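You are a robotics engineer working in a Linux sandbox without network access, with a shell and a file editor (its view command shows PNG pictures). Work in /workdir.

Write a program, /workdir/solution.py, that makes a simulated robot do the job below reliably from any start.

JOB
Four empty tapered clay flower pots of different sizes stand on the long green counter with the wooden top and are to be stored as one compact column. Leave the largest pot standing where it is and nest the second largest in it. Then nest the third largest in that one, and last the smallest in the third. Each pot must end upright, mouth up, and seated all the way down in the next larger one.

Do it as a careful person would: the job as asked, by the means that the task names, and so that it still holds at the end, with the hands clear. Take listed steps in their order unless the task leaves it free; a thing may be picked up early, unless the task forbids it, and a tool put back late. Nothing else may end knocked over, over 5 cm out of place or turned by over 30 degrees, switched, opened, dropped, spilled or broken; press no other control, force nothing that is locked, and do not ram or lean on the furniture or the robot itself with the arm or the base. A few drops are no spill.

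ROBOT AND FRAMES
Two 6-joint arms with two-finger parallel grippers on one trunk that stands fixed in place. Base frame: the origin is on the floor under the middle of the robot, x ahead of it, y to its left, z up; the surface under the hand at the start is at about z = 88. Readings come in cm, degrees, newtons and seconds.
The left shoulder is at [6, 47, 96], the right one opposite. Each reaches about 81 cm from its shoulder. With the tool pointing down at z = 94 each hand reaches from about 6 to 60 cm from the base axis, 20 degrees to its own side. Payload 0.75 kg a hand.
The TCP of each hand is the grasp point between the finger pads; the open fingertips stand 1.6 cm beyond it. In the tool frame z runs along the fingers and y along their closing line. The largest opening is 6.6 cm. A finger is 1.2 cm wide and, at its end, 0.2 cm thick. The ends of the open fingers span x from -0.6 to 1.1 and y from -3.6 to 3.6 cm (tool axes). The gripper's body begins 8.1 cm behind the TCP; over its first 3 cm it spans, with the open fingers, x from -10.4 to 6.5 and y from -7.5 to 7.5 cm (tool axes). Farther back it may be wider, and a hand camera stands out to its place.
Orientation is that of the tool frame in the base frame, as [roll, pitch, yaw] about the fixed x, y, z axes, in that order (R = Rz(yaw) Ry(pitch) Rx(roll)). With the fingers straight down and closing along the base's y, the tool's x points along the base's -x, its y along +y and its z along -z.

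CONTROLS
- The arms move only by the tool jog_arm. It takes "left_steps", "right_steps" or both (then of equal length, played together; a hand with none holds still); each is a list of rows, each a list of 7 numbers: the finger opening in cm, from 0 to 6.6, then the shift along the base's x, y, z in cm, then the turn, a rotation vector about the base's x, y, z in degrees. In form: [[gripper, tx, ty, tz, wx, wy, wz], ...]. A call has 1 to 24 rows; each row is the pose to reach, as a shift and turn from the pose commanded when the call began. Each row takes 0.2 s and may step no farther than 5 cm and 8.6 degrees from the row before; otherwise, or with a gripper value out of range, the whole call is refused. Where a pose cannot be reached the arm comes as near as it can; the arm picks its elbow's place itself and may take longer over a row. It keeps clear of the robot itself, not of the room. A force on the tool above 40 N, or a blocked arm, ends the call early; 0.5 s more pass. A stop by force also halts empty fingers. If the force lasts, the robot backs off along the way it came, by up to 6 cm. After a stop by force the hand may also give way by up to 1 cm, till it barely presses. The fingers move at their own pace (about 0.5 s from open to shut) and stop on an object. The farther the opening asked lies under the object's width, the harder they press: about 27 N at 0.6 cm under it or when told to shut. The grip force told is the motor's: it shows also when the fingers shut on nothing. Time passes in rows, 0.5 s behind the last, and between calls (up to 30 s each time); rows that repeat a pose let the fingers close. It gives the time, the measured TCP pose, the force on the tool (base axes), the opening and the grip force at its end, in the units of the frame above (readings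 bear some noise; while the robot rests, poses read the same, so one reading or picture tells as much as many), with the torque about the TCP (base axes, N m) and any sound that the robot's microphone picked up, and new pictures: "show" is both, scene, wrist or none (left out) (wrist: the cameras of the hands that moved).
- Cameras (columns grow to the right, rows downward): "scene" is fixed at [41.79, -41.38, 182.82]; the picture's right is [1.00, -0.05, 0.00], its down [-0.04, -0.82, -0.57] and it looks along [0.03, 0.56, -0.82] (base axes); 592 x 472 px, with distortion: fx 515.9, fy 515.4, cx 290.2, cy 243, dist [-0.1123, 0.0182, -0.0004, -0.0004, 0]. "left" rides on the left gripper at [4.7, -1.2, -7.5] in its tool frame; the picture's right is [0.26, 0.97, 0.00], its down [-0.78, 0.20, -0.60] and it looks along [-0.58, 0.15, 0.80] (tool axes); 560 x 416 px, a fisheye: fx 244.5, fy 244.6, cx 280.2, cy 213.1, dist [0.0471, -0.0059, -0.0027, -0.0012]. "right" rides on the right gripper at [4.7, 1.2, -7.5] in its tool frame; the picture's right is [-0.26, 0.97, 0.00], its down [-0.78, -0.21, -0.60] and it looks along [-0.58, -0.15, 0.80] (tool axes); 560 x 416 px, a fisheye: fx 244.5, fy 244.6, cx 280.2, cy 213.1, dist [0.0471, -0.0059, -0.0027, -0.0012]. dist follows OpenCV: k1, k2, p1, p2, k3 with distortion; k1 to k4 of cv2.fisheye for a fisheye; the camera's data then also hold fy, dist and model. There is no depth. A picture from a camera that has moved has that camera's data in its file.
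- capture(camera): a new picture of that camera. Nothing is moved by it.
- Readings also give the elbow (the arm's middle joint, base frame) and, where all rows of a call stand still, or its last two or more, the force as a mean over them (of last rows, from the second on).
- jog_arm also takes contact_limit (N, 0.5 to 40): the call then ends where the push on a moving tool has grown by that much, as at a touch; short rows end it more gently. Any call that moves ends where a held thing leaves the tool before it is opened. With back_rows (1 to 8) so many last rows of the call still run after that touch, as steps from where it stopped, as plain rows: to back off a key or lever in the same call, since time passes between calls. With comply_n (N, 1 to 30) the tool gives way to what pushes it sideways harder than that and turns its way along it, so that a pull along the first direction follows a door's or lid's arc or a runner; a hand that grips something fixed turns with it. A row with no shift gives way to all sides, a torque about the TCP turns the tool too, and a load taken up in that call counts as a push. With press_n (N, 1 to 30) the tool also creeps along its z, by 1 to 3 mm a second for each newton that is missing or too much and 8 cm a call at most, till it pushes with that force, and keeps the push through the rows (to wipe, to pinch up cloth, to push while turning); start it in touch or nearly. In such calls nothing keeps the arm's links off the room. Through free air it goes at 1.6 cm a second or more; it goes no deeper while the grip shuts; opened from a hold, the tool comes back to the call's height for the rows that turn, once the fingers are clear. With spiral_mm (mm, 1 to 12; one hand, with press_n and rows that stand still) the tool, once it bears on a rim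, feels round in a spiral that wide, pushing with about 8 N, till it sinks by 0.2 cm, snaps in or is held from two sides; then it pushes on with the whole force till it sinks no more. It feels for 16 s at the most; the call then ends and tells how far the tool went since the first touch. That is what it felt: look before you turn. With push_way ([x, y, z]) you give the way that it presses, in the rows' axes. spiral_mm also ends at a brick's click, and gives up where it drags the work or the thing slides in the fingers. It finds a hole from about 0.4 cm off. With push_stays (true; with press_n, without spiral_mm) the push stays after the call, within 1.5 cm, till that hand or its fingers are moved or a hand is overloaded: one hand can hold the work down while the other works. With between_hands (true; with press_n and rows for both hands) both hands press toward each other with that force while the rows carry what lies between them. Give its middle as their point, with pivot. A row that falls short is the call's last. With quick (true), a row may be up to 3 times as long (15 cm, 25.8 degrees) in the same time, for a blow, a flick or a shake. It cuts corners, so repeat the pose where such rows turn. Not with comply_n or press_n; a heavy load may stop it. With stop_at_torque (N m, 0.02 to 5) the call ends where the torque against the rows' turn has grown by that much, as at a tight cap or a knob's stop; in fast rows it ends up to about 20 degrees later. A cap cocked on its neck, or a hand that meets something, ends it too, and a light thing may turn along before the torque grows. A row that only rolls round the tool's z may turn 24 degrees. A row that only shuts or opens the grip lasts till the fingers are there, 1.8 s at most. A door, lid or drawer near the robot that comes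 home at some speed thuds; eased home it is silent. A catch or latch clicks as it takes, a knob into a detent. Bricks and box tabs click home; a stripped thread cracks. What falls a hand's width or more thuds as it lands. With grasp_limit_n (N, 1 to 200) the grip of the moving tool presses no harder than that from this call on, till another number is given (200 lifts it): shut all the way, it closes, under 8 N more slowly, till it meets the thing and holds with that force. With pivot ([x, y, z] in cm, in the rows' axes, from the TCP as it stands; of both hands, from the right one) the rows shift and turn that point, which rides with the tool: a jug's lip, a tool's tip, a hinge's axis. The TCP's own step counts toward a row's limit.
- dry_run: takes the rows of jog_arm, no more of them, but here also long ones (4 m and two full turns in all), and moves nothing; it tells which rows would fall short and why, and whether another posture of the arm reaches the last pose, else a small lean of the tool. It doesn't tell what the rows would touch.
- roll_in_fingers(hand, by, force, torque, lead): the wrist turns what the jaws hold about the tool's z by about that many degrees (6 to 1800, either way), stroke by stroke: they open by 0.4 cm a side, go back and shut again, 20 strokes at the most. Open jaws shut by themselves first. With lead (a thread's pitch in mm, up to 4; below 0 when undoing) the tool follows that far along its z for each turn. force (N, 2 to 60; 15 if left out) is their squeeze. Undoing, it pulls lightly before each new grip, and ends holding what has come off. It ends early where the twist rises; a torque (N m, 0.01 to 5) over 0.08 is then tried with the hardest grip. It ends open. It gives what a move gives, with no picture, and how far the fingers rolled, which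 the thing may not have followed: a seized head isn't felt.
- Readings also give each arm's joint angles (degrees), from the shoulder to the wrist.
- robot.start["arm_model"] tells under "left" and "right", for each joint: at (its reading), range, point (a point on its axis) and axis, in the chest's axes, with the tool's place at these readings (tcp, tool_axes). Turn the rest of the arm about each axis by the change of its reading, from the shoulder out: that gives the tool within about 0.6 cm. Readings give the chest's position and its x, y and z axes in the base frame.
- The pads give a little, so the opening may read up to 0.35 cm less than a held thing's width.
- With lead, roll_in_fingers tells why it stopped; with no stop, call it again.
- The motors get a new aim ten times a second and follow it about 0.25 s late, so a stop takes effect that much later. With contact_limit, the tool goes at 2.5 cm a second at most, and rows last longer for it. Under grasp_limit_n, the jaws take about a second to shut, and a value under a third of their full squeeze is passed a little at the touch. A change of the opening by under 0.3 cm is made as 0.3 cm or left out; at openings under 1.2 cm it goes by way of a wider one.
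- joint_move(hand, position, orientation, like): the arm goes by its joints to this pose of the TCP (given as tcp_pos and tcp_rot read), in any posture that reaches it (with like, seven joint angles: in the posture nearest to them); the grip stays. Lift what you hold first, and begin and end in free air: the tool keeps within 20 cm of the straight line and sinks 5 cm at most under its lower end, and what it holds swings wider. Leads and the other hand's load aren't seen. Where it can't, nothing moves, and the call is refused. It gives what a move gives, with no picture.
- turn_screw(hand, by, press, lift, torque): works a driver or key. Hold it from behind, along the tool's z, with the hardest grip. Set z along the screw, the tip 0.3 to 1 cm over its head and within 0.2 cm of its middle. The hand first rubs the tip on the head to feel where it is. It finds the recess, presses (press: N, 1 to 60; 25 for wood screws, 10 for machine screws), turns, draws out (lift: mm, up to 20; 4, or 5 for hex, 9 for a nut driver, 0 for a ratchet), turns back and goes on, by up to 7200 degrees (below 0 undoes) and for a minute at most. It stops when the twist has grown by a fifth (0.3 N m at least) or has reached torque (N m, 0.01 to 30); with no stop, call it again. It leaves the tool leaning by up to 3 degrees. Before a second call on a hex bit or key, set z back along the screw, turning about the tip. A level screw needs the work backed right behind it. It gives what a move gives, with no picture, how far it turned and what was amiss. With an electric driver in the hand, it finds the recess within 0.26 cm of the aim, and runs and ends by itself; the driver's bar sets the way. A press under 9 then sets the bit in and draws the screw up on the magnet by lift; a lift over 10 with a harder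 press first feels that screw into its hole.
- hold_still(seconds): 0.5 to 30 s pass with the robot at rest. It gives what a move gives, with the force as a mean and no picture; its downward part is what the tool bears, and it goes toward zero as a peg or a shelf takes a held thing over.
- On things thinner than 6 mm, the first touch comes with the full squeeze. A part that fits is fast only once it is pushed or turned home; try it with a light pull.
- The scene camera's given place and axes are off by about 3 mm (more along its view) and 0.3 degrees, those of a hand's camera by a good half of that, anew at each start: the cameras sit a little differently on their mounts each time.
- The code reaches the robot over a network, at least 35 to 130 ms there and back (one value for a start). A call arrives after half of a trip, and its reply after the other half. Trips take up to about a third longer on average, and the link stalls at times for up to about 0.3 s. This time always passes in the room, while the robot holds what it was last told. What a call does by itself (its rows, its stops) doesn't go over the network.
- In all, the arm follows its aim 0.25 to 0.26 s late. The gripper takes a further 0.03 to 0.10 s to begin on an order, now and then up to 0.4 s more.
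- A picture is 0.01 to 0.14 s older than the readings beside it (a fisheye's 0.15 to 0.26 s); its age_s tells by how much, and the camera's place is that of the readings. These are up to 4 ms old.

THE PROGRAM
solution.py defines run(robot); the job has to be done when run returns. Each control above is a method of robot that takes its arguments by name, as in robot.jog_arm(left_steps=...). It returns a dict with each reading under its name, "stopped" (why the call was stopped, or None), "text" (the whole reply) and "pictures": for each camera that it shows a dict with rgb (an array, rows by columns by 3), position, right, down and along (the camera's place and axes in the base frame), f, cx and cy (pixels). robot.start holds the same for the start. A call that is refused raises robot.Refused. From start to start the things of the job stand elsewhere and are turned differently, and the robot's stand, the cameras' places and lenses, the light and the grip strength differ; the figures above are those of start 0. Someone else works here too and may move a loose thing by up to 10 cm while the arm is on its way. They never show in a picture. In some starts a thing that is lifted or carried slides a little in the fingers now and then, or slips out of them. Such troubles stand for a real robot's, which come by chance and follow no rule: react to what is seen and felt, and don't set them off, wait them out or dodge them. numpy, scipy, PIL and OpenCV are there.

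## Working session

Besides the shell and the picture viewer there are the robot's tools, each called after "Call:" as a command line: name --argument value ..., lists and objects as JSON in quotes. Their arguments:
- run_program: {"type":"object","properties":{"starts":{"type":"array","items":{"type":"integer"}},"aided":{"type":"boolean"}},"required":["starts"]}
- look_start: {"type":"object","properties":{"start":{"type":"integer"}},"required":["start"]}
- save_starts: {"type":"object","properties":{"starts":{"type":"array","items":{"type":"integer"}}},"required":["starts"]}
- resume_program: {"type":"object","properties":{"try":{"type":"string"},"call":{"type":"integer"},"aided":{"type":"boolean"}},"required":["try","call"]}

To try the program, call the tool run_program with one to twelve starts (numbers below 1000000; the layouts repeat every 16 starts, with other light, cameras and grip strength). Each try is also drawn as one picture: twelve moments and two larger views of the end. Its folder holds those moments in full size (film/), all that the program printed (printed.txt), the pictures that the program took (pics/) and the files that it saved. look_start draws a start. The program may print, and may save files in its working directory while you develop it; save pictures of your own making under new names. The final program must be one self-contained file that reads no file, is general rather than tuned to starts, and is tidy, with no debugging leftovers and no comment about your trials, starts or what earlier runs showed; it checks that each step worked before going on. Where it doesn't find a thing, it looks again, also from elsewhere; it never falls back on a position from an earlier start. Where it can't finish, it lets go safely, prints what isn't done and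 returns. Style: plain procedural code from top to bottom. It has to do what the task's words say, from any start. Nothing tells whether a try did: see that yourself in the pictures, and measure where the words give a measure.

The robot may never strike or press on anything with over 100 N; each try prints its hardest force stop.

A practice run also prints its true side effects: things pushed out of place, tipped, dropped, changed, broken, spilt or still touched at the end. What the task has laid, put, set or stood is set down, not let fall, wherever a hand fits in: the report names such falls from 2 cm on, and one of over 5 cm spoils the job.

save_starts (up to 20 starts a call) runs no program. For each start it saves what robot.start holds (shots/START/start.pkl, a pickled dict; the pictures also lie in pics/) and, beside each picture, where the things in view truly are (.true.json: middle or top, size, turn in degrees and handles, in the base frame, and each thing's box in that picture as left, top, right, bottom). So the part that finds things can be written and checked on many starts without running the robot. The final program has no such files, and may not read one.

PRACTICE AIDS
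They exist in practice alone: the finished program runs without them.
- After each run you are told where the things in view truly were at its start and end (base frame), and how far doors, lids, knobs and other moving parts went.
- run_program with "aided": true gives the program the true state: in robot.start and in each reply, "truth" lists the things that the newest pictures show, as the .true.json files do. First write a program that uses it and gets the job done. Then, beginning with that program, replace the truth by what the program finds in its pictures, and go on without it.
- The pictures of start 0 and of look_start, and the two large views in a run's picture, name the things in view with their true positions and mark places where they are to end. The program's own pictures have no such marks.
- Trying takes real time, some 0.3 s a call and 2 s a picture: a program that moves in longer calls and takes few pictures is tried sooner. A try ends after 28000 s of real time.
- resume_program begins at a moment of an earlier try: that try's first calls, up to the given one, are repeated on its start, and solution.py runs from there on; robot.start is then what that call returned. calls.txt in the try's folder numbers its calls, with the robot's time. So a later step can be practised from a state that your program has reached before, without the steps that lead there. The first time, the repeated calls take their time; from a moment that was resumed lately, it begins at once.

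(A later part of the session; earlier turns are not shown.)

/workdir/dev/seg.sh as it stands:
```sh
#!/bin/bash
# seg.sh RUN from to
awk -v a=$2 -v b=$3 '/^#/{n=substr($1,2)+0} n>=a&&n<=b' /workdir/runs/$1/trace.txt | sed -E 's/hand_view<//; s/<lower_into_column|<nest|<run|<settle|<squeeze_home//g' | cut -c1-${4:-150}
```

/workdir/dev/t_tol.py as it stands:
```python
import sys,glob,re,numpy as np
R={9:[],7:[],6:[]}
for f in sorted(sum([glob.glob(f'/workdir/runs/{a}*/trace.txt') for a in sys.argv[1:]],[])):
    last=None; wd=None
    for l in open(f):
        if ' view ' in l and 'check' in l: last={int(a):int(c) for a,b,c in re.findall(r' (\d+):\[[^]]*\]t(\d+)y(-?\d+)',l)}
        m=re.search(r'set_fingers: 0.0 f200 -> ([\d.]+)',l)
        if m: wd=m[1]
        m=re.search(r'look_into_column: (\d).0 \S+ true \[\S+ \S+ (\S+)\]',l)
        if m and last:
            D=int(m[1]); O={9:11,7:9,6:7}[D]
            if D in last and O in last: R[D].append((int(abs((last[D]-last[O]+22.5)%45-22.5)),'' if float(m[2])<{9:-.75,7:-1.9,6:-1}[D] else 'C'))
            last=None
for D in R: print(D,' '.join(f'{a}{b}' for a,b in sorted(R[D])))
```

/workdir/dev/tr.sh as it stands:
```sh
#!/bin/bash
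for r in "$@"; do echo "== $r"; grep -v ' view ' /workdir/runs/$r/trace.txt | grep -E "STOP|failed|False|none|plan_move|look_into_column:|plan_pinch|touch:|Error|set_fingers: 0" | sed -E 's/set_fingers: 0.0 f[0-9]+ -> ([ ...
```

```bash
cd /workdir; bash dev/tr.sh 032_start30; bash dev/seg.sh 032_start30 10 41 200 | sed -E 's/ 7:.*//' | grep -v "fit " | cut -c1-130; bash dev/seg.sh 032_start31 0 54 200 | grep -E "find_pots|fit 7|find_mill|glass"
```

```text
== 032_start30
#4 plan_pinch: right c9 t24 h12
w0.47@12 w0.43@12 
#15 touch: miss [0.3 -0.2 -0.0] F [15 13 7] feel_flat
#18 plan_move: 9.0 left t45 s1 o3.0 c17 h-42>-33 nest True goal [48.7 -5.9 98.4]
w0.43@-42 
#41 sight: False
#46 touch: miss [-0.2 -0.1 0.3] F [-6 7 -3] lower_into_column
#51 look_into_column: 9.0 -0.42 true [-0.1 0.1 -0.3] col [48.4 -4.8]y81 t0 dyaw -9
#51 plan_pinch: right c45 t21 h42
#69 look_into_column: 9.0 -0.37 true [0.1 -0.1 -0.3] col [48.4 -4.9]y81 t1 dyaw 5
#69 plan_pinch: right c44 t21 h42
#82 look_into_column: 9.0 -0.27 true [0.1 -0.1 -0.2] col [48.6 -4.9]y86 t0 dyaw 15
#82 plan_pinch: right c44 t21 h42
#95 look_into_column: 9.0 -0.17 true [0.1 0.0 -0.2] col [48.9 -5.0]y91 t0 dyaw -20
#95 plan_pinch: right c49 t24 h42
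#108 look_into_column: 9.0 -0.92 true [0.0 0.0 -0.9] col [48.9 -5.0]y91 t0 dyaw 0
#108 plan_move: 7.0 right t24 s1 o3.0 c9 h30>57 nest True goal [49.5 -5.8 97.0]
w0.39@30 
#128 touch: miss [0.1 0.1 -0.3] F [11 9 1] lower_into_column
#133 look_into_column: 7.0 -0.30 true [0.2 0.0 -1.2] col [48.8 -5.0]y91 t2 dyaw -11
#133 plan_pinch: right c44 t21 h42
#147 look_into_column: 7.0 -1.25 true [0.0 0.0 -2.1] col [49.0 -5.0]y92 t0 dyaw 0
#147 plan_move: 6.0 right t24 s1 o3.0 c9 h48>57 nest True goal [49.5 -5.7 95.7]
w0.7@48 w0.39@64 
#174 touch: miss [-0.0 0.0 -0.1] F [4 3 3] lower_into_column
#180 look_into_column: 6.0 1.75 true [0.0 -0.1 -0.4] col [49.0 -5.0]y92 t1 dyaw -14
#180 plan_pinch: right c44 t21 h42
#194 look_into_column: 6.0 0.95 true [0.0 0.1 -1.2] col [49.0 -5.1]y92 t1 dyaw 0
#10 close_in: True
#11 view 16 adjust<pinch tcp [49.3 -10.7 98.2] open 3.0  11:[48.0 -4.6 92.9]t0y90 9:[43.5 9.3 92.0]t0y173
#12 set_fingers: 0.0 f3 -> 0.47 lean [-0.3 -3.6 0.2] az 12
#12 pinch: True
#13 set_fingers: 0.0 f200 -> 0.43 lean [-0.3 -3.6 0.2] az 12
#14 view 20 feel_flat tcp [49.4 -10.7 98.3] open 0.43  11:[48.9 -4.7 93.0]t0y80 9:[43.5 9.3 92.0]t0y173
#15 touch: miss [0.3 -0.2 -0.0] F [15 13 7] feel_flat
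#16 view 24 feel_flat tcp [48.8 -10.8 98.2] open 0.43  11:[48.3 -4.8 93.0]t0y80 9:[43.5 9.3 92.0]t0y173
#17 set_fingers: 1.33 f200 -> 1.33 lean [-0.3 -3.5 0.2] az 12
#18 plan_move: 9.0 left t45 s1 o3.0 c17 h-42>-33 nest True goal [48.7 -5.9 98.4]
#24 view 38 close_in<pinch tcp [41.5 17.2 102.3] open 3.0  11:[48.3 -4.8 92.9]t0y80 9:[43.5 9.3 92.0]t0y173
#27 view 44 close_in<pinch tcp [46.0 12.4 99.8] open 3.0  11:[48.3 -4.8 92.9]t0y80 9:[43.5 9.3 92.0]t0y173
#28 close_in: True
#29 view 48 adjust<pinch tcp [45.9 12.6 96.8] open 3.0  11:[48.3 -4.8 92.9]t0y80 9:[43.5 9.3 92.0]t0y173
#32 view 54 adjust<pinch tcp [45.9 12.7 96.5] open 3.0  11:[48.3 -4.8 92.9]t0y80 9:[43.5 9.3 92.0]t0y173
#33 set_fingers: 0.0 f200 -> 0.43 lean [-0.4 -1.2 0.4] az -42
#33 pinch: True
#36 view 61 pick tcp [45.7 12.6 98.7] open 0.43  11:[48.3 -4.8 92.9]t0y80 9:[42.9 9.9 94.2]t1y159
#36 pick: True
#38 view 65 check tcp [40.0 -3.7 108.3] open 0.43  11:[48.3 -4.8 92.9]t0y80 9:[37.8 -7.3 103.8]t5y168
#41 view 72 check tcp [50.4 -0.6 108.6] open 0.43  11:[48.3 -4.8 92.9]t0y80 9:[48.4 -4.5 104.3]t12y168
#41 sight: False
#1 find_pots: 6:[33.3 -19.3]1.17 11:[46.2 -13.5]0.93 7:[69.1 -18.7]0.88
#3 find_pots: 6:[33.3 -19.0]1.26 11:[46.2 -13.4]1.00 7:[69.1 -18.6]1.00
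#7 find_pots: 6:[31.1 -16.9]1.20 7:[66.8 -15.6]1.06 11:[43.9 -10.8]0.95 9:[30.1 9.1]0.84
#10 find_mill: [69.1 -30.1 2.1 2.6 -1.3] 0.56
#10 find_glass: [70.6 -30.6] 0.56
     fit 7 sight<close_in<pinch at [68.51 -18.61 94.54] d [1.73 -3.05 0.24] ax [1.2 -0.7] m 0.84 n 43 0.0s
```

```bash
cd /workdir; bash dev/seg.sh 032_start30 43 70 200 | sed -E 's/ 7:.*//' | cut -c1-130; python dev/t_tol.py 028 031 032
```

```text
#43 view 76 check tcp [50.8 -0.7 104.3] open 0.43  11:[48.3 -4.8 92.9]t0y80 9:[48.6 -4.3 100.0]t6y168
     fit 11 sight<check at [48.64 -5.02 97.35] d [-0.11 -0.48 -0.24] ax [0.4 -1.7] m 0.84 n 23 0.1s
#45 view 80 check tcp [51.2 -1.6 100.4] open 0.43  11:[48.3 -4.8 92.9]t0y80 9:[48.6 -5.0 96.0]t2y168
     fit 11 sight<check at [49.23 -4.90 97.37] d [0.57 0.17 -0.14] ax [1.4 1.4] m 0.69 n 25 0.1s
#45 finger_room: 0.67
#46 touch: miss [-0.2 -0.1 0.3] F [-6 7 -3] lower_into_column
#47 set_fingers: 1.33 f200 -> 1.33 lean [-0.6 -1.2 0.6] az -33
#51 view 90 look_into_column tcp [46.5 -1.7 106.5] open 3.0  11:[48.4 -4.8 92.9]t0y81 9:[48.3 -4.7 93.5]t0y162
     fit 11 look_into_column at [48.51 -4.87 97.57] d [-0.74 0.01 0.11] ax [0.2 0.1] m 0.98 n 89 0.0s
#51 find_rim: [-0.42 0.85]
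     fit 11 sight<look_into_column at [48.51 -4.87 97.57] d [-0.74 0.01 0.11] ax [0.2 0.1] m 0.98 n 89 0.0s
#51 look_into_column: 9.0 -0.42 true [-0.1 0.1 -0.3] col [48.4 -4.8]y81 t0 dyaw -9
#51 plan_pinch: right c45 t21 h42
#54 set_fingers: 1.3 f200 -> 1.33 lean [-0.3 -3.5 0.2] az 0
#57 view 102 close_in<twist tcp [43.1 -8.6 104.6] open 1.33  11:[48.4 -4.8 92.9]t0y81 9:[48.3 -4.7 93.5]t0y162
     fit 11 sight<close_in<twist at [48.83 -5.67 97.24] d [0.30 -0.82 -0.33] ax [0.7 -1.0] m 0.97 n 84 0.1s
#60 view 108 close_in<twist tcp [48.2 -6.1 101.7] open 1.33  11:[48.4 -4.8 92.9]t0y81 9:[48.3 -4.7 93.5]t0y162
     fit 11 sight<close_in<twist at [48.89 -5.77 97.24] d [-0.02 0.00 -0.02] ax [0.3 0.4] m 0.96 n 80 0.1s
#61 close_in: True
#64 set_fingers: 1.3 f200 -> 1.33 lean [0.4 -3.9 -0.2] az 49
#69 view 123 look_into_column tcp [47.9 -6.9 106.8] open 3.0  11:[48.4 -4.9 92.9]t0y81 9:[48.5 -5.0 93.5]t1y176
     fit 11 look_into_column at [48.85 -5.43 97.15] d [-0.05 0.32 -0.10] ax [0.5 -0.3] m 0.95 n 92 0.1s
#69 find_rim: [-0.37 0.91]
     fit 11 sight<look_into_column at [48.85 -5.44 97.16] d [-0.06 0.31 -0.09] ax [0.4 -0.4] m 0.96 n 91 0.1s
#69 look_into_column: 9.0 -0.37 true [0.1 -0.1 -0.3] col [48.4 -4.9]y81 t1 dyaw 5
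#69 plan_pinch: right c44 t21 h42
#70 set_fingers: 1.3 f200 -> 1.33 lean [0.9 -3.9 -0.4] az 44
9 0 0 0 0 0 0 0 0 0 1 1 1 1 1 1 1 2 2 2 2 2C 3 3 4 15C 16C 18C
7 0 0 0 0 0 1 1 1 1 2 2 2 2 2 2 2 3 3 3 4 4 4 11C 13C 14C 15 18C
6 0 0 0 0 0 0 1 1 1 1 1 1 2 2 2 2 2 2 3 3 4 4 6 11C 14C 14C 17C
```

```bash
cd /workdir && ls && ls src dev && wc -l src/*.py && cat build.py
```

```text
build.py
dev
pics
runs
shots
solution.py
src
start0
tmp
dev:
calib.py
calib2.py
calls.py
col.py
cols.py
cz.py
data.py
depth.py
ed.py
explore_lib.py
geo.py
kin.py
lg.py
mk_deep.py
mont.py
plot.py
polar.py
prof.py
raw.py
rect.py
seg.sh
sm.py
t_clay.py
t_col.py
t_cover.py
t_cv.py
t_drive.py
t_find.py
t_flat.py
t_harm.py
t_harm2.py
t_held.py
t_lag.py
t_m.py
t_mill.py
t_mill2.py
t_mill3.py
t_miss.py
t_phase.py
t_pinch.py
t_plan.py
t_pol.py
t_refit.py
t_rel.py
t_scan.py
t_scan2.py
t_scene.py
t_seat.py
t_show.py
t_slide.py
t_tau.py
t_tau2.py
t_tilt.py
t_tol.py
t_tone.py
t_tr.py
t_tr2.py
t_w.py
t_wall.py
tr.sh
track.py
vis.py
x_debug.py
x_deep.py
x_deep2.py
x_depth.py
x_drop.py
x_feel.py
x_inside.py
x_mill.py
x_noop.py
x_skew.py
x_spread.py
x_touch.py
x_twist.py
x_wall.py
zoom.py

src:
a_head.py
b_vision.py
c_mill.py
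d_arm.py
e_plan.py
f_steps.py
  158 src/a_head.py
  282 src/b_vision.py
   62 src/c_mill.py
  114 src/d_arm.py
  242 src/e_plan.py
  356 src/f_steps.py
 1214 total
import glob,sys
src=''.join(open(f).read() for f in sorted(glob.glob('/workdir/src/[a-y]_*.py')))
for extra in sys.argv[1:]: src+='\n\n'+open(extra).read()
compile(src,'solution.py','exec')
open('/workdir/solution.py','w').write(src); print(len(src.splitlines()),'lines')
```

```bash
cd /workdir && cat src/a_head.py src/b_vision.py
```

```text
"""Nest four clay flower pots into one column, largest first.

Each pot is pinched by its collar, with the hand tilted as far as the arm's reach asks for, and is
guided into the largest pot by the hand's own camera. Lengths are in cm and angles in degrees.
A pot is a dict of its diameter ("size"), the middle of its mouth ("mouth") and its "axis".
A pose is a pair of the TCP's position and the tool's rotation matrix.
"""
import cv2
import numpy as np
from scipy.ndimage import map_coordinates
from scipy.spatial.transform import Rotation

UP = np.array([0.0, 0.0, 1.0])
COUNTER = 88.0
COUNTER_TOP = np.array([[0, 0, 999, 0, COUNTER]])
HANDS = ("left", "right")

# The pots: diameters, and the other measures as shares of the diameter.
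SIZES = (11.0, 9.0, 7.0, 6.0)
HEIGHT, COLLAR, SHOULDER_WIDTH, FOOT_WIDTH = 0.9, 0.175, 0.95, 0.63
WALL = 0.46
LARGEST = SIZES[0]

# Clay is redder than wood. The cameras' tone curve adds to the redness of both: log brightness, and what it adds there.
TONE_CURVE = [3.2, 3.65, 4.1, 4.3, 4.9], [0.0, -0.04, 0.07, 0.04, -0.13]

# A pot on its side: the angle by which its axis rises toward the mouth, and the height of its middle.
LYING_RISE, LYING_HEIGHT = 12.5, 0.4

# A pot's wall has eight flats, and it sinks all the way only with its flats along those of the next larger pot.
# The fingers shut to less than FLAT on a flat. Below: how far a rim lies above the next larger one, seated and caught.
FLAT_TO_FLAT, FLAT = 45, 0.52
SEATED = {9.0: -0.92, 7.0: -1.25, 6.0: 0.9}
CAUGHT = {9.0: -0.25, 7.0: -0.3, 6.0: 1.75}

# The grip: how deep the fingertips reach below the rim, the openings, and the forces.
PINCH_DEPTH = {11.0: 1.1, 9.0: 0.95, 7.0: 0.7, 6.0: 0.7}
WIDE, READY, LOOSE, EMPTY, SHUT = 6.6, 3.0, 1.3, 0.22, 0.0
CARRY_HEIGHT = 2.2
LIGHTLY, GENTLY, FIRMLY = 3, 8, 200
SPREAD_DEPTH = {9.0: 1.2, 7.0: 0.8, 6.0: 0.7}
TWIST = 15

# The coffee mill on the wall, as upright cylinders round its crank's pivot: x, y, radius, bottom, top.
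CRANK_HEIGHT = 109.5
MILL = np.array([[-7.5, -7.5, 1.6, 108, 111], [-5, -7, 1.6, 108, 111], [-4, -3.5, 1.6, 108.5, 110.5], [-3.5, 0, 1.6, 108.3, 110.7],
                 [2, 0, 3.6, 103.5, 114], [8, 0, 3.6, 106, 113], [2.2, 0, 5.3, 113, 126], [113, 0, 100, 0, 200]])

# The arms: shoulders, links, and the play that friction gives each joint to either side.
SHOULDER = {"left": np.array([6.0, 47.0, 96.0]), "right": np.array([6.0, -47.0, 96.0])}
UPPER_ARM, FOREARM, HAND_LENGTH = 30.58, 30.0, 19.97
PARKING = {"left": np.array([28.0, 45.0, 114.0]), "right": np.array([28.0, -47.0, 114.0])}
FULL_STRETCH = 56.8
JOINT_RANGE = np.array([[-120, 120], [-60, 78], [0, 150], [-165, 165], [12, 122], [-165, 165]])
PLAY = np.array([0.13, 1.1, 0.38, 0.05, 0.2, 0.08])

# A finger, slice by slice along the tool's z: z, x from and to, y from and to beyond half the opening.
FINGERTIP = np.array([0.4, 0.0, 1.85])
FINGER = np.array([[1.85, -0.2, 1.0, -0.05, 0.4], [0.0, -0.8, 1.4, 0.1, 1.25], [-2.0, -1.6, 1.9, 0.25, 2.0],
                   [-3.6, -2.2, 2.3, 0.35, 2.4], [-4.5, -2.6, 3.1, 0.4, 2.5], [-5.5, -3.0, 3.6, 0.4, 2.6],
                   [-7.0, -3.0, 3.6, 0.4, 2.6]])

# The hand as spheres in the tool's frame: x, y, z, radius.
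HAND = np.array([[0.3, -1.8, 0.9, 0.7], [0.3, 1.8, 0.9, 0.7], [0.2, -2.2, -1.5, 1.4], [0.2, 2.2, -1.5, 1.4],
                 [0.2, -2.6, -4.5, 2.2], [0.2, 2.6, -4.5, 2.2], [0, -5, -9.5, 2.8], [0, 0, -9.5, 2.8], [0, 5, -9.5, 2.8],
                 [4.9, 0, -8, 1.9], [-1, 0, -13, 4], [-1, 0, -17, 3.5], [0, 0, -21, 4], [-9.3, 0, -11.5, 3.5]])


# ---------------------------------------------------------------- geometry

def unit(v):
    return v / (np.linalg.norm(v, axis=-1, keepdims=True) + 1e-12)


def level(v):
    return v * [1.0, 1.0, 0.0]


def gap(a, b):
    """Horizontal distance."""
    return float(np.linalg.norm(level(a - b)))


def turn(vector):
    return Rotation.from_rotvec(vector, degrees=True).as_matrix()


def turn_between(start, end):
    return Rotation.from_matrix(end @ start.T).as_rotvec(degrees=True)


def angle(a, b):
    return float(np.degrees(np.arctan2(np.linalg.norm(np.cross(a, b)), a @ b)))


def align(a, b):
    """The smallest rotation that takes direction a to direction b."""
    return turn(unit(np.cross(a, b)) * angle(a, b))


def across(axis):
    """Two directions at right angles to the axis and to each other."""
    first = unit(np.cross(axis, np.eye(3)[np.argmin(np.abs(axis))]))
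    return first, np.cross(axis, first)


def grid(*ranges):
    return np.stack(np.meshgrid(*ranges, indexing="ij"), -1).reshape(-1, len(ranges))


def span(reach, step):
    count = int(round(reach / step))
    return np.arange(-count, count + 1) * step


def make_pot(size, mouth, axis=UP):
    return {"size": size, "mouth": np.array(mouth, float), "axis": np.array(axis, float)}


def middle_of(pot):
    return pot["mouth"] - HEIGHT / 2 * pot["size"] * pot["axis"]


def is_upright(pot):
    return pot["axis"][2] > 0.7


def resting(size, place, axis=UP):
    """A pot at rest on the counter with its middle over a place: upright or lying, as is nearer to the axis."""
    if axis[2] > 0.7:
        axis, height = UP, HEIGHT / 2
    else:
        axis, height = unit(unit(level(axis)) + np.tan(np.radians(LYING_RISE)) * UP), LYING_HEIGHT
    return make_pot(size, level(place) + (COUNTER + height * size) * UP + HEIGHT / 2 * size * axis, axis)


def ring(pot, width, depth, count=24):
    """Points round a pot; width and depth are shares of its diameter."""
    first, second = across(pot["axis"])
    phase = np.linspace(0, 2 * np.pi, count, endpoint=False)[:, None]
    spokes = np.cos(phase) * first + np.sin(phase) * second
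    return pot["mouth"] + pot["size"] * (width / 2 * spokes - depth * pot["axis"])


def finger_points(side, opening, heights):
    """Points of a finger in the tool's frame, for each of some heights along the tool's z."""
    x_from, x_to, y_from, y_to = (np.interp(-heights, -FINGER[:, 0], FINGER[:, k])[:, None] for k in range(1, 5))
    x, y = grid(np.linspace(0, 1, 7), np.linspace(0, 1, 3)).T
    return np.stack([x_from + x * (x_to - x_from), side * (opening / 2 + y_from + y * (y_to - y_from)), heights[:, None] + 0 * x], -1)


def carried(pot, pose):
    """A pot that is given in the tool's frame, in the base frame."""
    return make_pot(pot["size"], pose[0] + pose[1] @ pot["mouth"], pose[1] @ pot["axis"])


def in_tool(pot, pose):
    return make_pot(pot["size"], (pot["mouth"] - pose[0]) @ pose[1], pot["axis"] @ pose[1])


# ---------------------------------------------------------------- pictures

def project(view, points):
    x, y, z = np.moveaxis((points - view["eye"]) @ view["axes"].T, -1, 0)
    k = view["dist"]
    radius = np.hypot(x, y) + 1e-9
    off_axis = np.arctan2(radius, z)
    if view["model"] == "fisheye":
        t = np.minimum(off_axis, 1.6)
        scale = t * (1 + k[0] * t ** 2 + k[1] * t ** 4 + k[2] * t ** 6 + k[3] * t ** 8) / radius
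    else:
        t = np.tan(np.minimum(off_axis, 0.85))
        scale = t * (1 + k[0] * t ** 2 + k[1] * t ** 4 + k[4] * t ** 6) / radius
    return np.stack([view["f"] * scale * x + view["cx"], view["fy"] * scale * y + view["cy"]], -1)


def sample(image, pixels, order=1):
    return map_coordinates(image, [pixels[..., 1], pixels[..., 0]], order=order, cval=0.0)


def paint(mask, view, points, value=0):
    hull = cv2.convexHull(np.round(project(view, points)).astype(np.int32))
    cv2.fillConvexPoly(mask, hull, value)


def paint_pot(mask, view, pot, value=0):
    paint(mask, view, np.vstack([ring(pot, 1, 0), ring(pot, 1, COLLAR)]), value)
    paint(mask, view, np.vstack([ring(pot, SHOULDER_WIDTH, COLLAR), ring(pot, FOOT_WIDTH, HEIGHT)]), value)


def open_to(view, in_front=()):
    """The part of a picture that neither the fingers nor the given pots cover."""
    mask = view["open"].copy()
    for pot in in_front:
        paint_pot(mask, view, pot)
    return cv2.erode(mask, np.ones((5, 5), np.uint8), borderValue=0).astype(np.float32)


def open_against(view, pot, behind):
    """The same for a pot before another one, without that part of its outline where clay meets clay."""
    inside = np.zeros_like(view["open"])
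    paint_pot(inside, view, pot, 1)
    inside = cv2.erode(inside, np.ones((13, 13), np.uint8))
    return np.maximum(open_to(view, [behind]), open_to(view) * inside)


def make_view(shot, pose=None, read_pose=None, opening=None):
    """Colour maps and camera of a picture. A hand's camera is carried from the read pose to the given one."""
    view = {key: shot[key] for key in ("f", "fy", "cx", "cy", "dist", "model")}
    left, _, right = np.linalg.svd(np.array([shot["right"], shot["down"], shot["along"]], float))
    view["axes"], view["eye"] = left @ right, np.array(shot["position"], float)
    rgb = cv2.GaussianBlur(shot["rgb"].astype(np.float32), (0, 0), 0.8)
    view["open"] = np.ones(rgb.shape[:2], np.uint8)
    if pose is not None:
        correction = pose[1] @ read_pose[1].T
        view["eye"] = pose[0] + correction @ (view["eye"] - read_pose[0])
        view["axes"] = view["axes"] @ correction.T
        rows, columns = np.indices(rgb.shape[:2])
        view["open"][np.hypot(columns - view["cx"], rows - view["cy"]) > 1.12 * view["f"]] = 0
        for side in (-1, 1):
            slices = finger_points(side, opening, FINGER[:, 0])
            for near, far in zip(slices, slices[1:]):
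                paint(view["open"], view, pose[0] + np.vstack([near, far]) @ pose[1].T)
    logs = np.log(rgb + 3)
    view["light"] = logs.mean(2)
    view["red"] = logs @ np.float32([1.0, -1.64, 0.6]) - np.interp(view["light"], *TONE_CURVE).astype(np.float32)
    view["tint"] = logs[..., 0] - logs[..., 2]
    view["warm"] = np.clip((view["tint"] - 0.35) / 0.2, 0, 1)
    top = project(view, grid(np.arange(28, 80, 1.5), np.arange(-50, 40, 1.5), [COUNTER]))
    top = top[sample(view["warm"] * view["open"], top, 0) > 0.9]
    wood = np.percentile(sample(view["red"], top, 0), 45) if len(top) > 30 else np.median(view["red"])
    view["clay"] = np.clip((view["red"] - wood - 0.04) / 0.11, 0, 1) * view["warm"]
    return view


# ---------------------------------------------------------------- pots in pictures

def cone_outline(eye, mouths, axes, top, bottom, count):
    """Outline of cone sections seen from the eye; top and bottom are (radius, depth below the mouth).

    Gives points, a step along the outline at each, and which of them belong to the outline.
    """
    to_eye = eye - mouths
    rise = np.sum(to_eye * axes, -1, keepdims=True)
    aside = to_eye - rise * axes
    toward, sideways = unit(aside)[:, None], np.cross(axes, unit(aside))[:, None]
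    slope = (top[0] - bottom[0]) / (bottom[1] - top[1])
    edge = np.arccos(np.clip((top[0] + slope * (rise + top[1])) / (np.linalg.norm(aside, axis=-1, keepdims=True) + 1e-9), -1, 1))
    round_about = np.linspace(-np.pi, np.pi, count, endpoint=False) + 0 * edge
    down = (np.arange(max(2, int(count * (bottom[1] - top[1]) / (2 * np.pi * top[0])))) + 0.5)
    down = down / len(down) + 0 * edge
    phase = np.hstack([round_about, round_about[:, ::2], edge + 0 * down, -edge + 0 * down])
    share = np.hstack([0 * round_about, 0 * round_about[:, ::2] + 1, down, down])
    facing = np.abs(phase) < edge
    on_top, on_bottom = share == 0, share == 1
    seen = np.where(on_top, facing != (rise > -top[1]),
                    np.where(on_bottom, facing != (rise < -bottom[1]), (edge > 0.25) & (edge < 2.9)))
    spokes = np.cos(phase)[..., None] * toward + np.sin(phase)[..., None] * sideways
    radius, depth = (top[i] + share * (bottom[i] - top[i]) for i in (0, 1))
    points = mouths[:, None] + radius[..., None] * spokes - depth[..., None] * axes[:, None]
    along = np.where((on_top | on_bottom)[..., None], np.cross(axes[:, None], spokes), axes[:, None] + slope * spokes)
    return points, along, seen


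def score_poses(view, size, mouths, axes, slack, mask):
    """How well the clay colour ends at the outline of a pot at each of many poses: at best 1."""
    axes = np.broadcast_to(axes, mouths.shape)
    points, along, seen = cone_outline(view["eye"], mouths, axes, (0.505 * size, 0.03 * size),
                                       (FOOT_WIDTH / 2 * size, HEIGHT * size), 20)
    outward = unit(np.cross(along, points - view["eye"]))
    outward *= np.sign(np.sum(outward * (points - (mouths - 0.4 * size * axes)[:, None]), -1, keepdims=True))
    inner, outer = project(view, points - slack * outward), project(view, points + slack * outward)
    usable = seen * sample(mask, inner, 0) * sample(mask, outer, 0)
    inside = sample(view["clay"], inner)
    fit = inside - sample(view["clay"], outer) - 0.3 * (1 - inside)
    return (fit * usable).sum(1) / (0.65 * usable.sum(1) + 0.35 * seen.sum(1) + 1e-9)


def pot_edges(view, pot, rim_only):
    """Points on a pot's visible edges, their outward normals in the picture, and which lie on the rim's top."""
    size, mouth, axis = pot["size"], pot["mouth"], pot["axis"]
    to_eye = view["eye"] - mouth
    rise = to_eye @ axis
    count = int(np.clip(0.45 * view["f"] * size / np.linalg.norm(to_eye), 28, 64))
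    points, along, rim_top = [], [], []
    if not rim_only:
        collar = (size / 2, 0.0), (size / 2, COLLAR * size)
        body = (SHOULDER_WIDTH / 2 * size, COLLAR * size), (FOOT_WIDTH / 2 * size, HEIGHT * size)
        for part, other in ((collar, body), (body, collar)):
            spots, steps, seen = (a[0] for a in cone_outline(view["eye"], mouth[None], axis[None], *part, count))
            rays = spots - view["eye"]
            for share in np.linspace(0, 1, 5):
                radius, depth = (other[0][i] + share * (other[1][i] - other[0][i]) for i in (0, 1))
                crossing = rays * ((-depth - rise) / (rays @ axis + 1e-9))[:, None] + to_eye + depth * axis
                seen = seen & (np.linalg.norm(crossing, axis=1) > radius)
            points.append(spots[seen])
            along.append(steps[seen])
            rim_top.append(np.zeros(seen.sum()))
    if rise > 0.15 * size:
        for width, side in ((1 - 2 * WALL / size, -1), (1, 1))[:1 + rim_only]:
            spots = ring(pot, width, 0, count)
            spokes = unit(spots - mouth)
            seen = rim_only | (spokes @ unit(to_eye) > -0.5 * unit(to_eye) @ axis + 0.45 * (1 - unit(to_eye) @ axis))
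            points.append(spots[seen])
            along.append(np.cross(axis, spokes[seen]))
            rim_top.append(np.full(seen.sum(), side))
    if not points:
        return np.zeros((0, 3)), np.zeros((0, 2)), np.zeros(0)
    points, along, rim_top = np.vstack(points), np.vstack(along), np.hstack(rim_top)
    pixels = project(view, points)
    normals = unit(project(view, points + 0.01 * along) - pixels)[:, ::-1] * [1, -1]
    inward = np.where(rim_top[:, None] == 0, mouth - 0.3 * size * axis, mouth) - points
    normals *= -np.sign(np.sum(normals * (project(view, points + 0.01 * inward) - pixels), 1, keepdims=True))
    return points, normals, rim_top


def find_edges(view, mask, pixels, normals, rim_top, reach):
    """For each outline point the offset of the best edge along its normal, and that edge's strength."""
    offsets = np.arange(-reach - 1.5, reach + 1.6, 0.5)
    lines = pixels[:, None] + offsets[:, None] * normals[:, None]
    red, light, clay = (sample(view[name], lines) for name in ("red", "light", "clay"))
    red, light = red[:, :-6] - red[:, 6:], light[:, 1:-5] - light[:, 5:-1]
    outline = (0.7 * np.tanh(red / 0.14) + 0.55 * np.tanh(np.abs(light) / 0.25)) * (0.4 + 0.6 * clay[:, :-6])
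    strength = np.where(rim_top[:, None] == 0, outline, np.tanh(rim_top[:, None] * light / 0.4))
    visible = sample(mask, lines, 0)
    visible = visible[:, :-6] * visible[:, 6:]
    offsets = offsets[3:-3]
    best = np.argmax(strength * visible * (1 - 0.35 * (offsets / reach) ** 2), 1)
    usable = visible[:, len(offsets) // 2] > 0
    return offsets[best], np.clip(strength[np.arange(len(best)), best], 0, 1) * usable, usable


def fit_pot(view, start, prior, spread, mask, reaches, rim_only=False):
    """Fit a pot's edges to a picture, held to the prior by spread (cm across, cm up, degrees of lean).

    The result also tells the share of its visible edges that were found ("match") and their number ("support").
    """
    pot = make_pot(start["size"], start["mouth"], start["axis"])
    stiffness = 1 / np.array([spread[0], spread[0], spread[1], spread[2], spread[2]])
    for reach in reaches:
        points, normals, rim_top = pot_edges(view, pot, rim_only)
        if len(points) < 8:
            return dict(pot, match=0.0, support=0.0)
        pixels = project(view, points)
        offsets, strength, usable = find_edges(view, mask, pixels, normals, rim_top, reach)
        tolerance = 1.0 + 0.006 * pot["size"] * view["f"] / np.linalg.norm(points - view["eye"], axis=1)
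        pivots = np.array(across(pot["axis"]))
        motions = [np.broadcast_to(e, points.shape) for e in np.eye(3)]
        motions += [np.radians(np.cross(pivot, points - pot["mouth"])) for pivot in pivots]
        slopes = np.stack([np.sum((project(view, points + 0.01 * m) - pixels) * normals, 1) / 0.01 for m in motions], 1)
        pull = np.r_[prior["mouth"] - pot["mouth"], pivots @ np.degrees(np.cross(pot["axis"], prior["axis"]))]
        step = np.zeros(5)
        for width in (reach, reach / 2, reach / 4, reach / 4):
            weights = 0.5 * strength / (1 + ((offsets - slopes @ step) / np.maximum(width, tolerance)) ** 2) ** 2
            step = np.linalg.solve((slopes.T * weights) @ slopes + np.diag(stiffness ** 2),
                                   (slopes.T * weights) @ offsets + stiffness ** 2 * pull)
        pot["mouth"], pot["axis"] = pot["mouth"] + step[:3], turn(step[3:] @ pivots) @ pot["axis"]
    found = np.minimum(strength / 0.45, 1) * (np.abs(offsets - slopes @ step) < tolerance)
    return dict(pot, match=float(found.sum() / max(usable.sum(), 1)), support=float(found.sum()))


def peaks(scores, places, apart, count):
    """Indices of the best scores whose places lie apart."""
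    scores, chosen = scores.copy(), []
    for _ in range(count):
        chosen.append(int(np.argmax(scores)))
        scores[np.linalg.norm(places - places[chosen[-1]], axis=1) < apart] = -9
    return chosen


def refit(view, pot, doubt, lean, mask):
    """The best fit of a pot that is expected at a pose, give or take doubt (cm across and up) and lean (degrees)."""
    mouths = pot["mouth"] + grid(span(doubt[0], doubt[0] / 7), span(doubt[0], doubt[0] / 7), span(doubt[1], doubt[1] / 2))
    scores = score_poses(view, pot["size"], mouths, pot["axis"], 0.25 + doubt[0] / 14, mask)
    starts = [pot] + [dict(pot, mouth=mouths[index]) for index in peaks(scores, mouths, doubt[0] / 3, 3)]
    best = dict(pot, match=0.0, support=0.0)
    dice = np.random.default_rng(0)
    for trial in range(14):
        if trial >= len(starts):
            if best["match"] > 0.8:
                break
            base = best if trial % 2 else pot
            starts.append(make_pot(pot["size"], base["mouth"] + 0.3 * dice.normal(size=3) * np.minimum([doubt[0], doubt[0], doubt[1]], 1.5),
                                   turn(0.7 * lean * dice.normal(size=3)) @ base["axis"]))
        fit = fit_pot(view, starts[trial], pot, (doubt[0] / 2, doubt[1] / 2, lean / 2), mask, (10, 7, 5, 4, 4, 4))
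        if fit["match"] * fit["support"] > best["match"] * best["support"]:
            best = fit
    return best


def find_rim(view, mask, column, rims, size):
    """Where a pot's rim shows as a bright ring in the column, whose other rims lie at the given heights.

    Gives its height above the next larger rim, and how clear the ring is: at best 1.
    """
    outer = rims[SIZES[SIZES.index(size) - 1]]
    rises, scores = np.arange(SEATED[size] - 0.5, CAUGHT[size] + 0.5, 0.05), []
    for height in outer + rises:
        visible = mask
        for other, above in rims.items():
            if above > height + 0.1:
                mouth = np.zeros(mask.shape, np.uint8)
                paint(mouth, view, ring(dict(column, size=other), 1 - 2 * WALL / other, -above / other), 1)
                visible = visible * mouth
        rings = [project(view, ring(dict(column, size=size), 1 - (1.1 * WALL + inset) / size, -height / size, 72)) for inset in (0, -0.8, 0.8)]
        on_rim, *beside = (sample(view["light"], pixels) for pixels in rings)
        usable = sample(visible, rings[0], 0)
        scores.append(np.tanh((on_rim - beside) / 0.3).mean(0) @ usable / max(usable.sum(), 30))
    return rises[np.argmax(scores)], max(scores)


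def find_pots(view, sizes, known):
    """Search the whole counter for upright and lying pots; gives them by size, with the known ones that nothing speaks against."""
    places = grid(np.arange(22, 86, 0.8), np.arange(-54, 40, 0.8), [0])
    sideways = [turn(azimuth * UP)[0] for azimuth in range(0, 360, 20)]
    mask = open_to(view)
    clay = cv2.blur(view["clay"] * mask, (9, 9))
    spread, discount = ((3.0, 1.2, 3.0), 0.12) if view["model"] == "fisheye" else ((2.0, 0.3, 1.0), 0.0)
    fits = [dict(pot, score=pot.get("score", 0.9)) for pot in known.values()]
    for size in sizes:
        for axes, lean, unlikely in (([UP], spread[2], 0.0), (sideways, 8, 0.1))[:1 + (size < LARGEST)]:
            models = [resting(size, np.zeros(3), axis) for axis in axes]
            near = places[sample(clay, project(view, places + middle_of(models[0]) + 0.15 * size * UP), 0) > 0.2]
            if not len(near):
                continue
            mouths = np.vstack([near + model["mouth"] for model in models])
            axes = np.repeat([model["axis"] for model in models], len(near), 0)
            scores = score_poses(view, size, mouths, axes, 0.55, mask)
            for index in peaks(scores, mouths, 3.0, 5):
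                if scores[index] > 0.2:
                    guess = make_pot(size, mouths[index], axes[index])
                    pot = fit_pot(view, guess, guess, (*spread[:2], lean), mask, (3, 2, 2, 2))
                    colour = score_poses(view, size, pot["mouth"][None], pot["axis"], 0.35, mask)[0]
                    fits.append(dict(resting(size, middle_of(pot), pot["axis"]), score=colour + 0.5 * pot["match"] - unlikely - discount))
    found = {}
    for pot in sorted(fits, key=lambda fit: -fit["score"]):
        apart = all(gap(middle_of(pot), middle_of(other)) > 0.4 * (pot["size"] + other["size"]) for other in found.values())
        if pot["score"] > 0.72 and apart and pot["size"] not in found:
            found[pot["size"]] = pot
    return found
```

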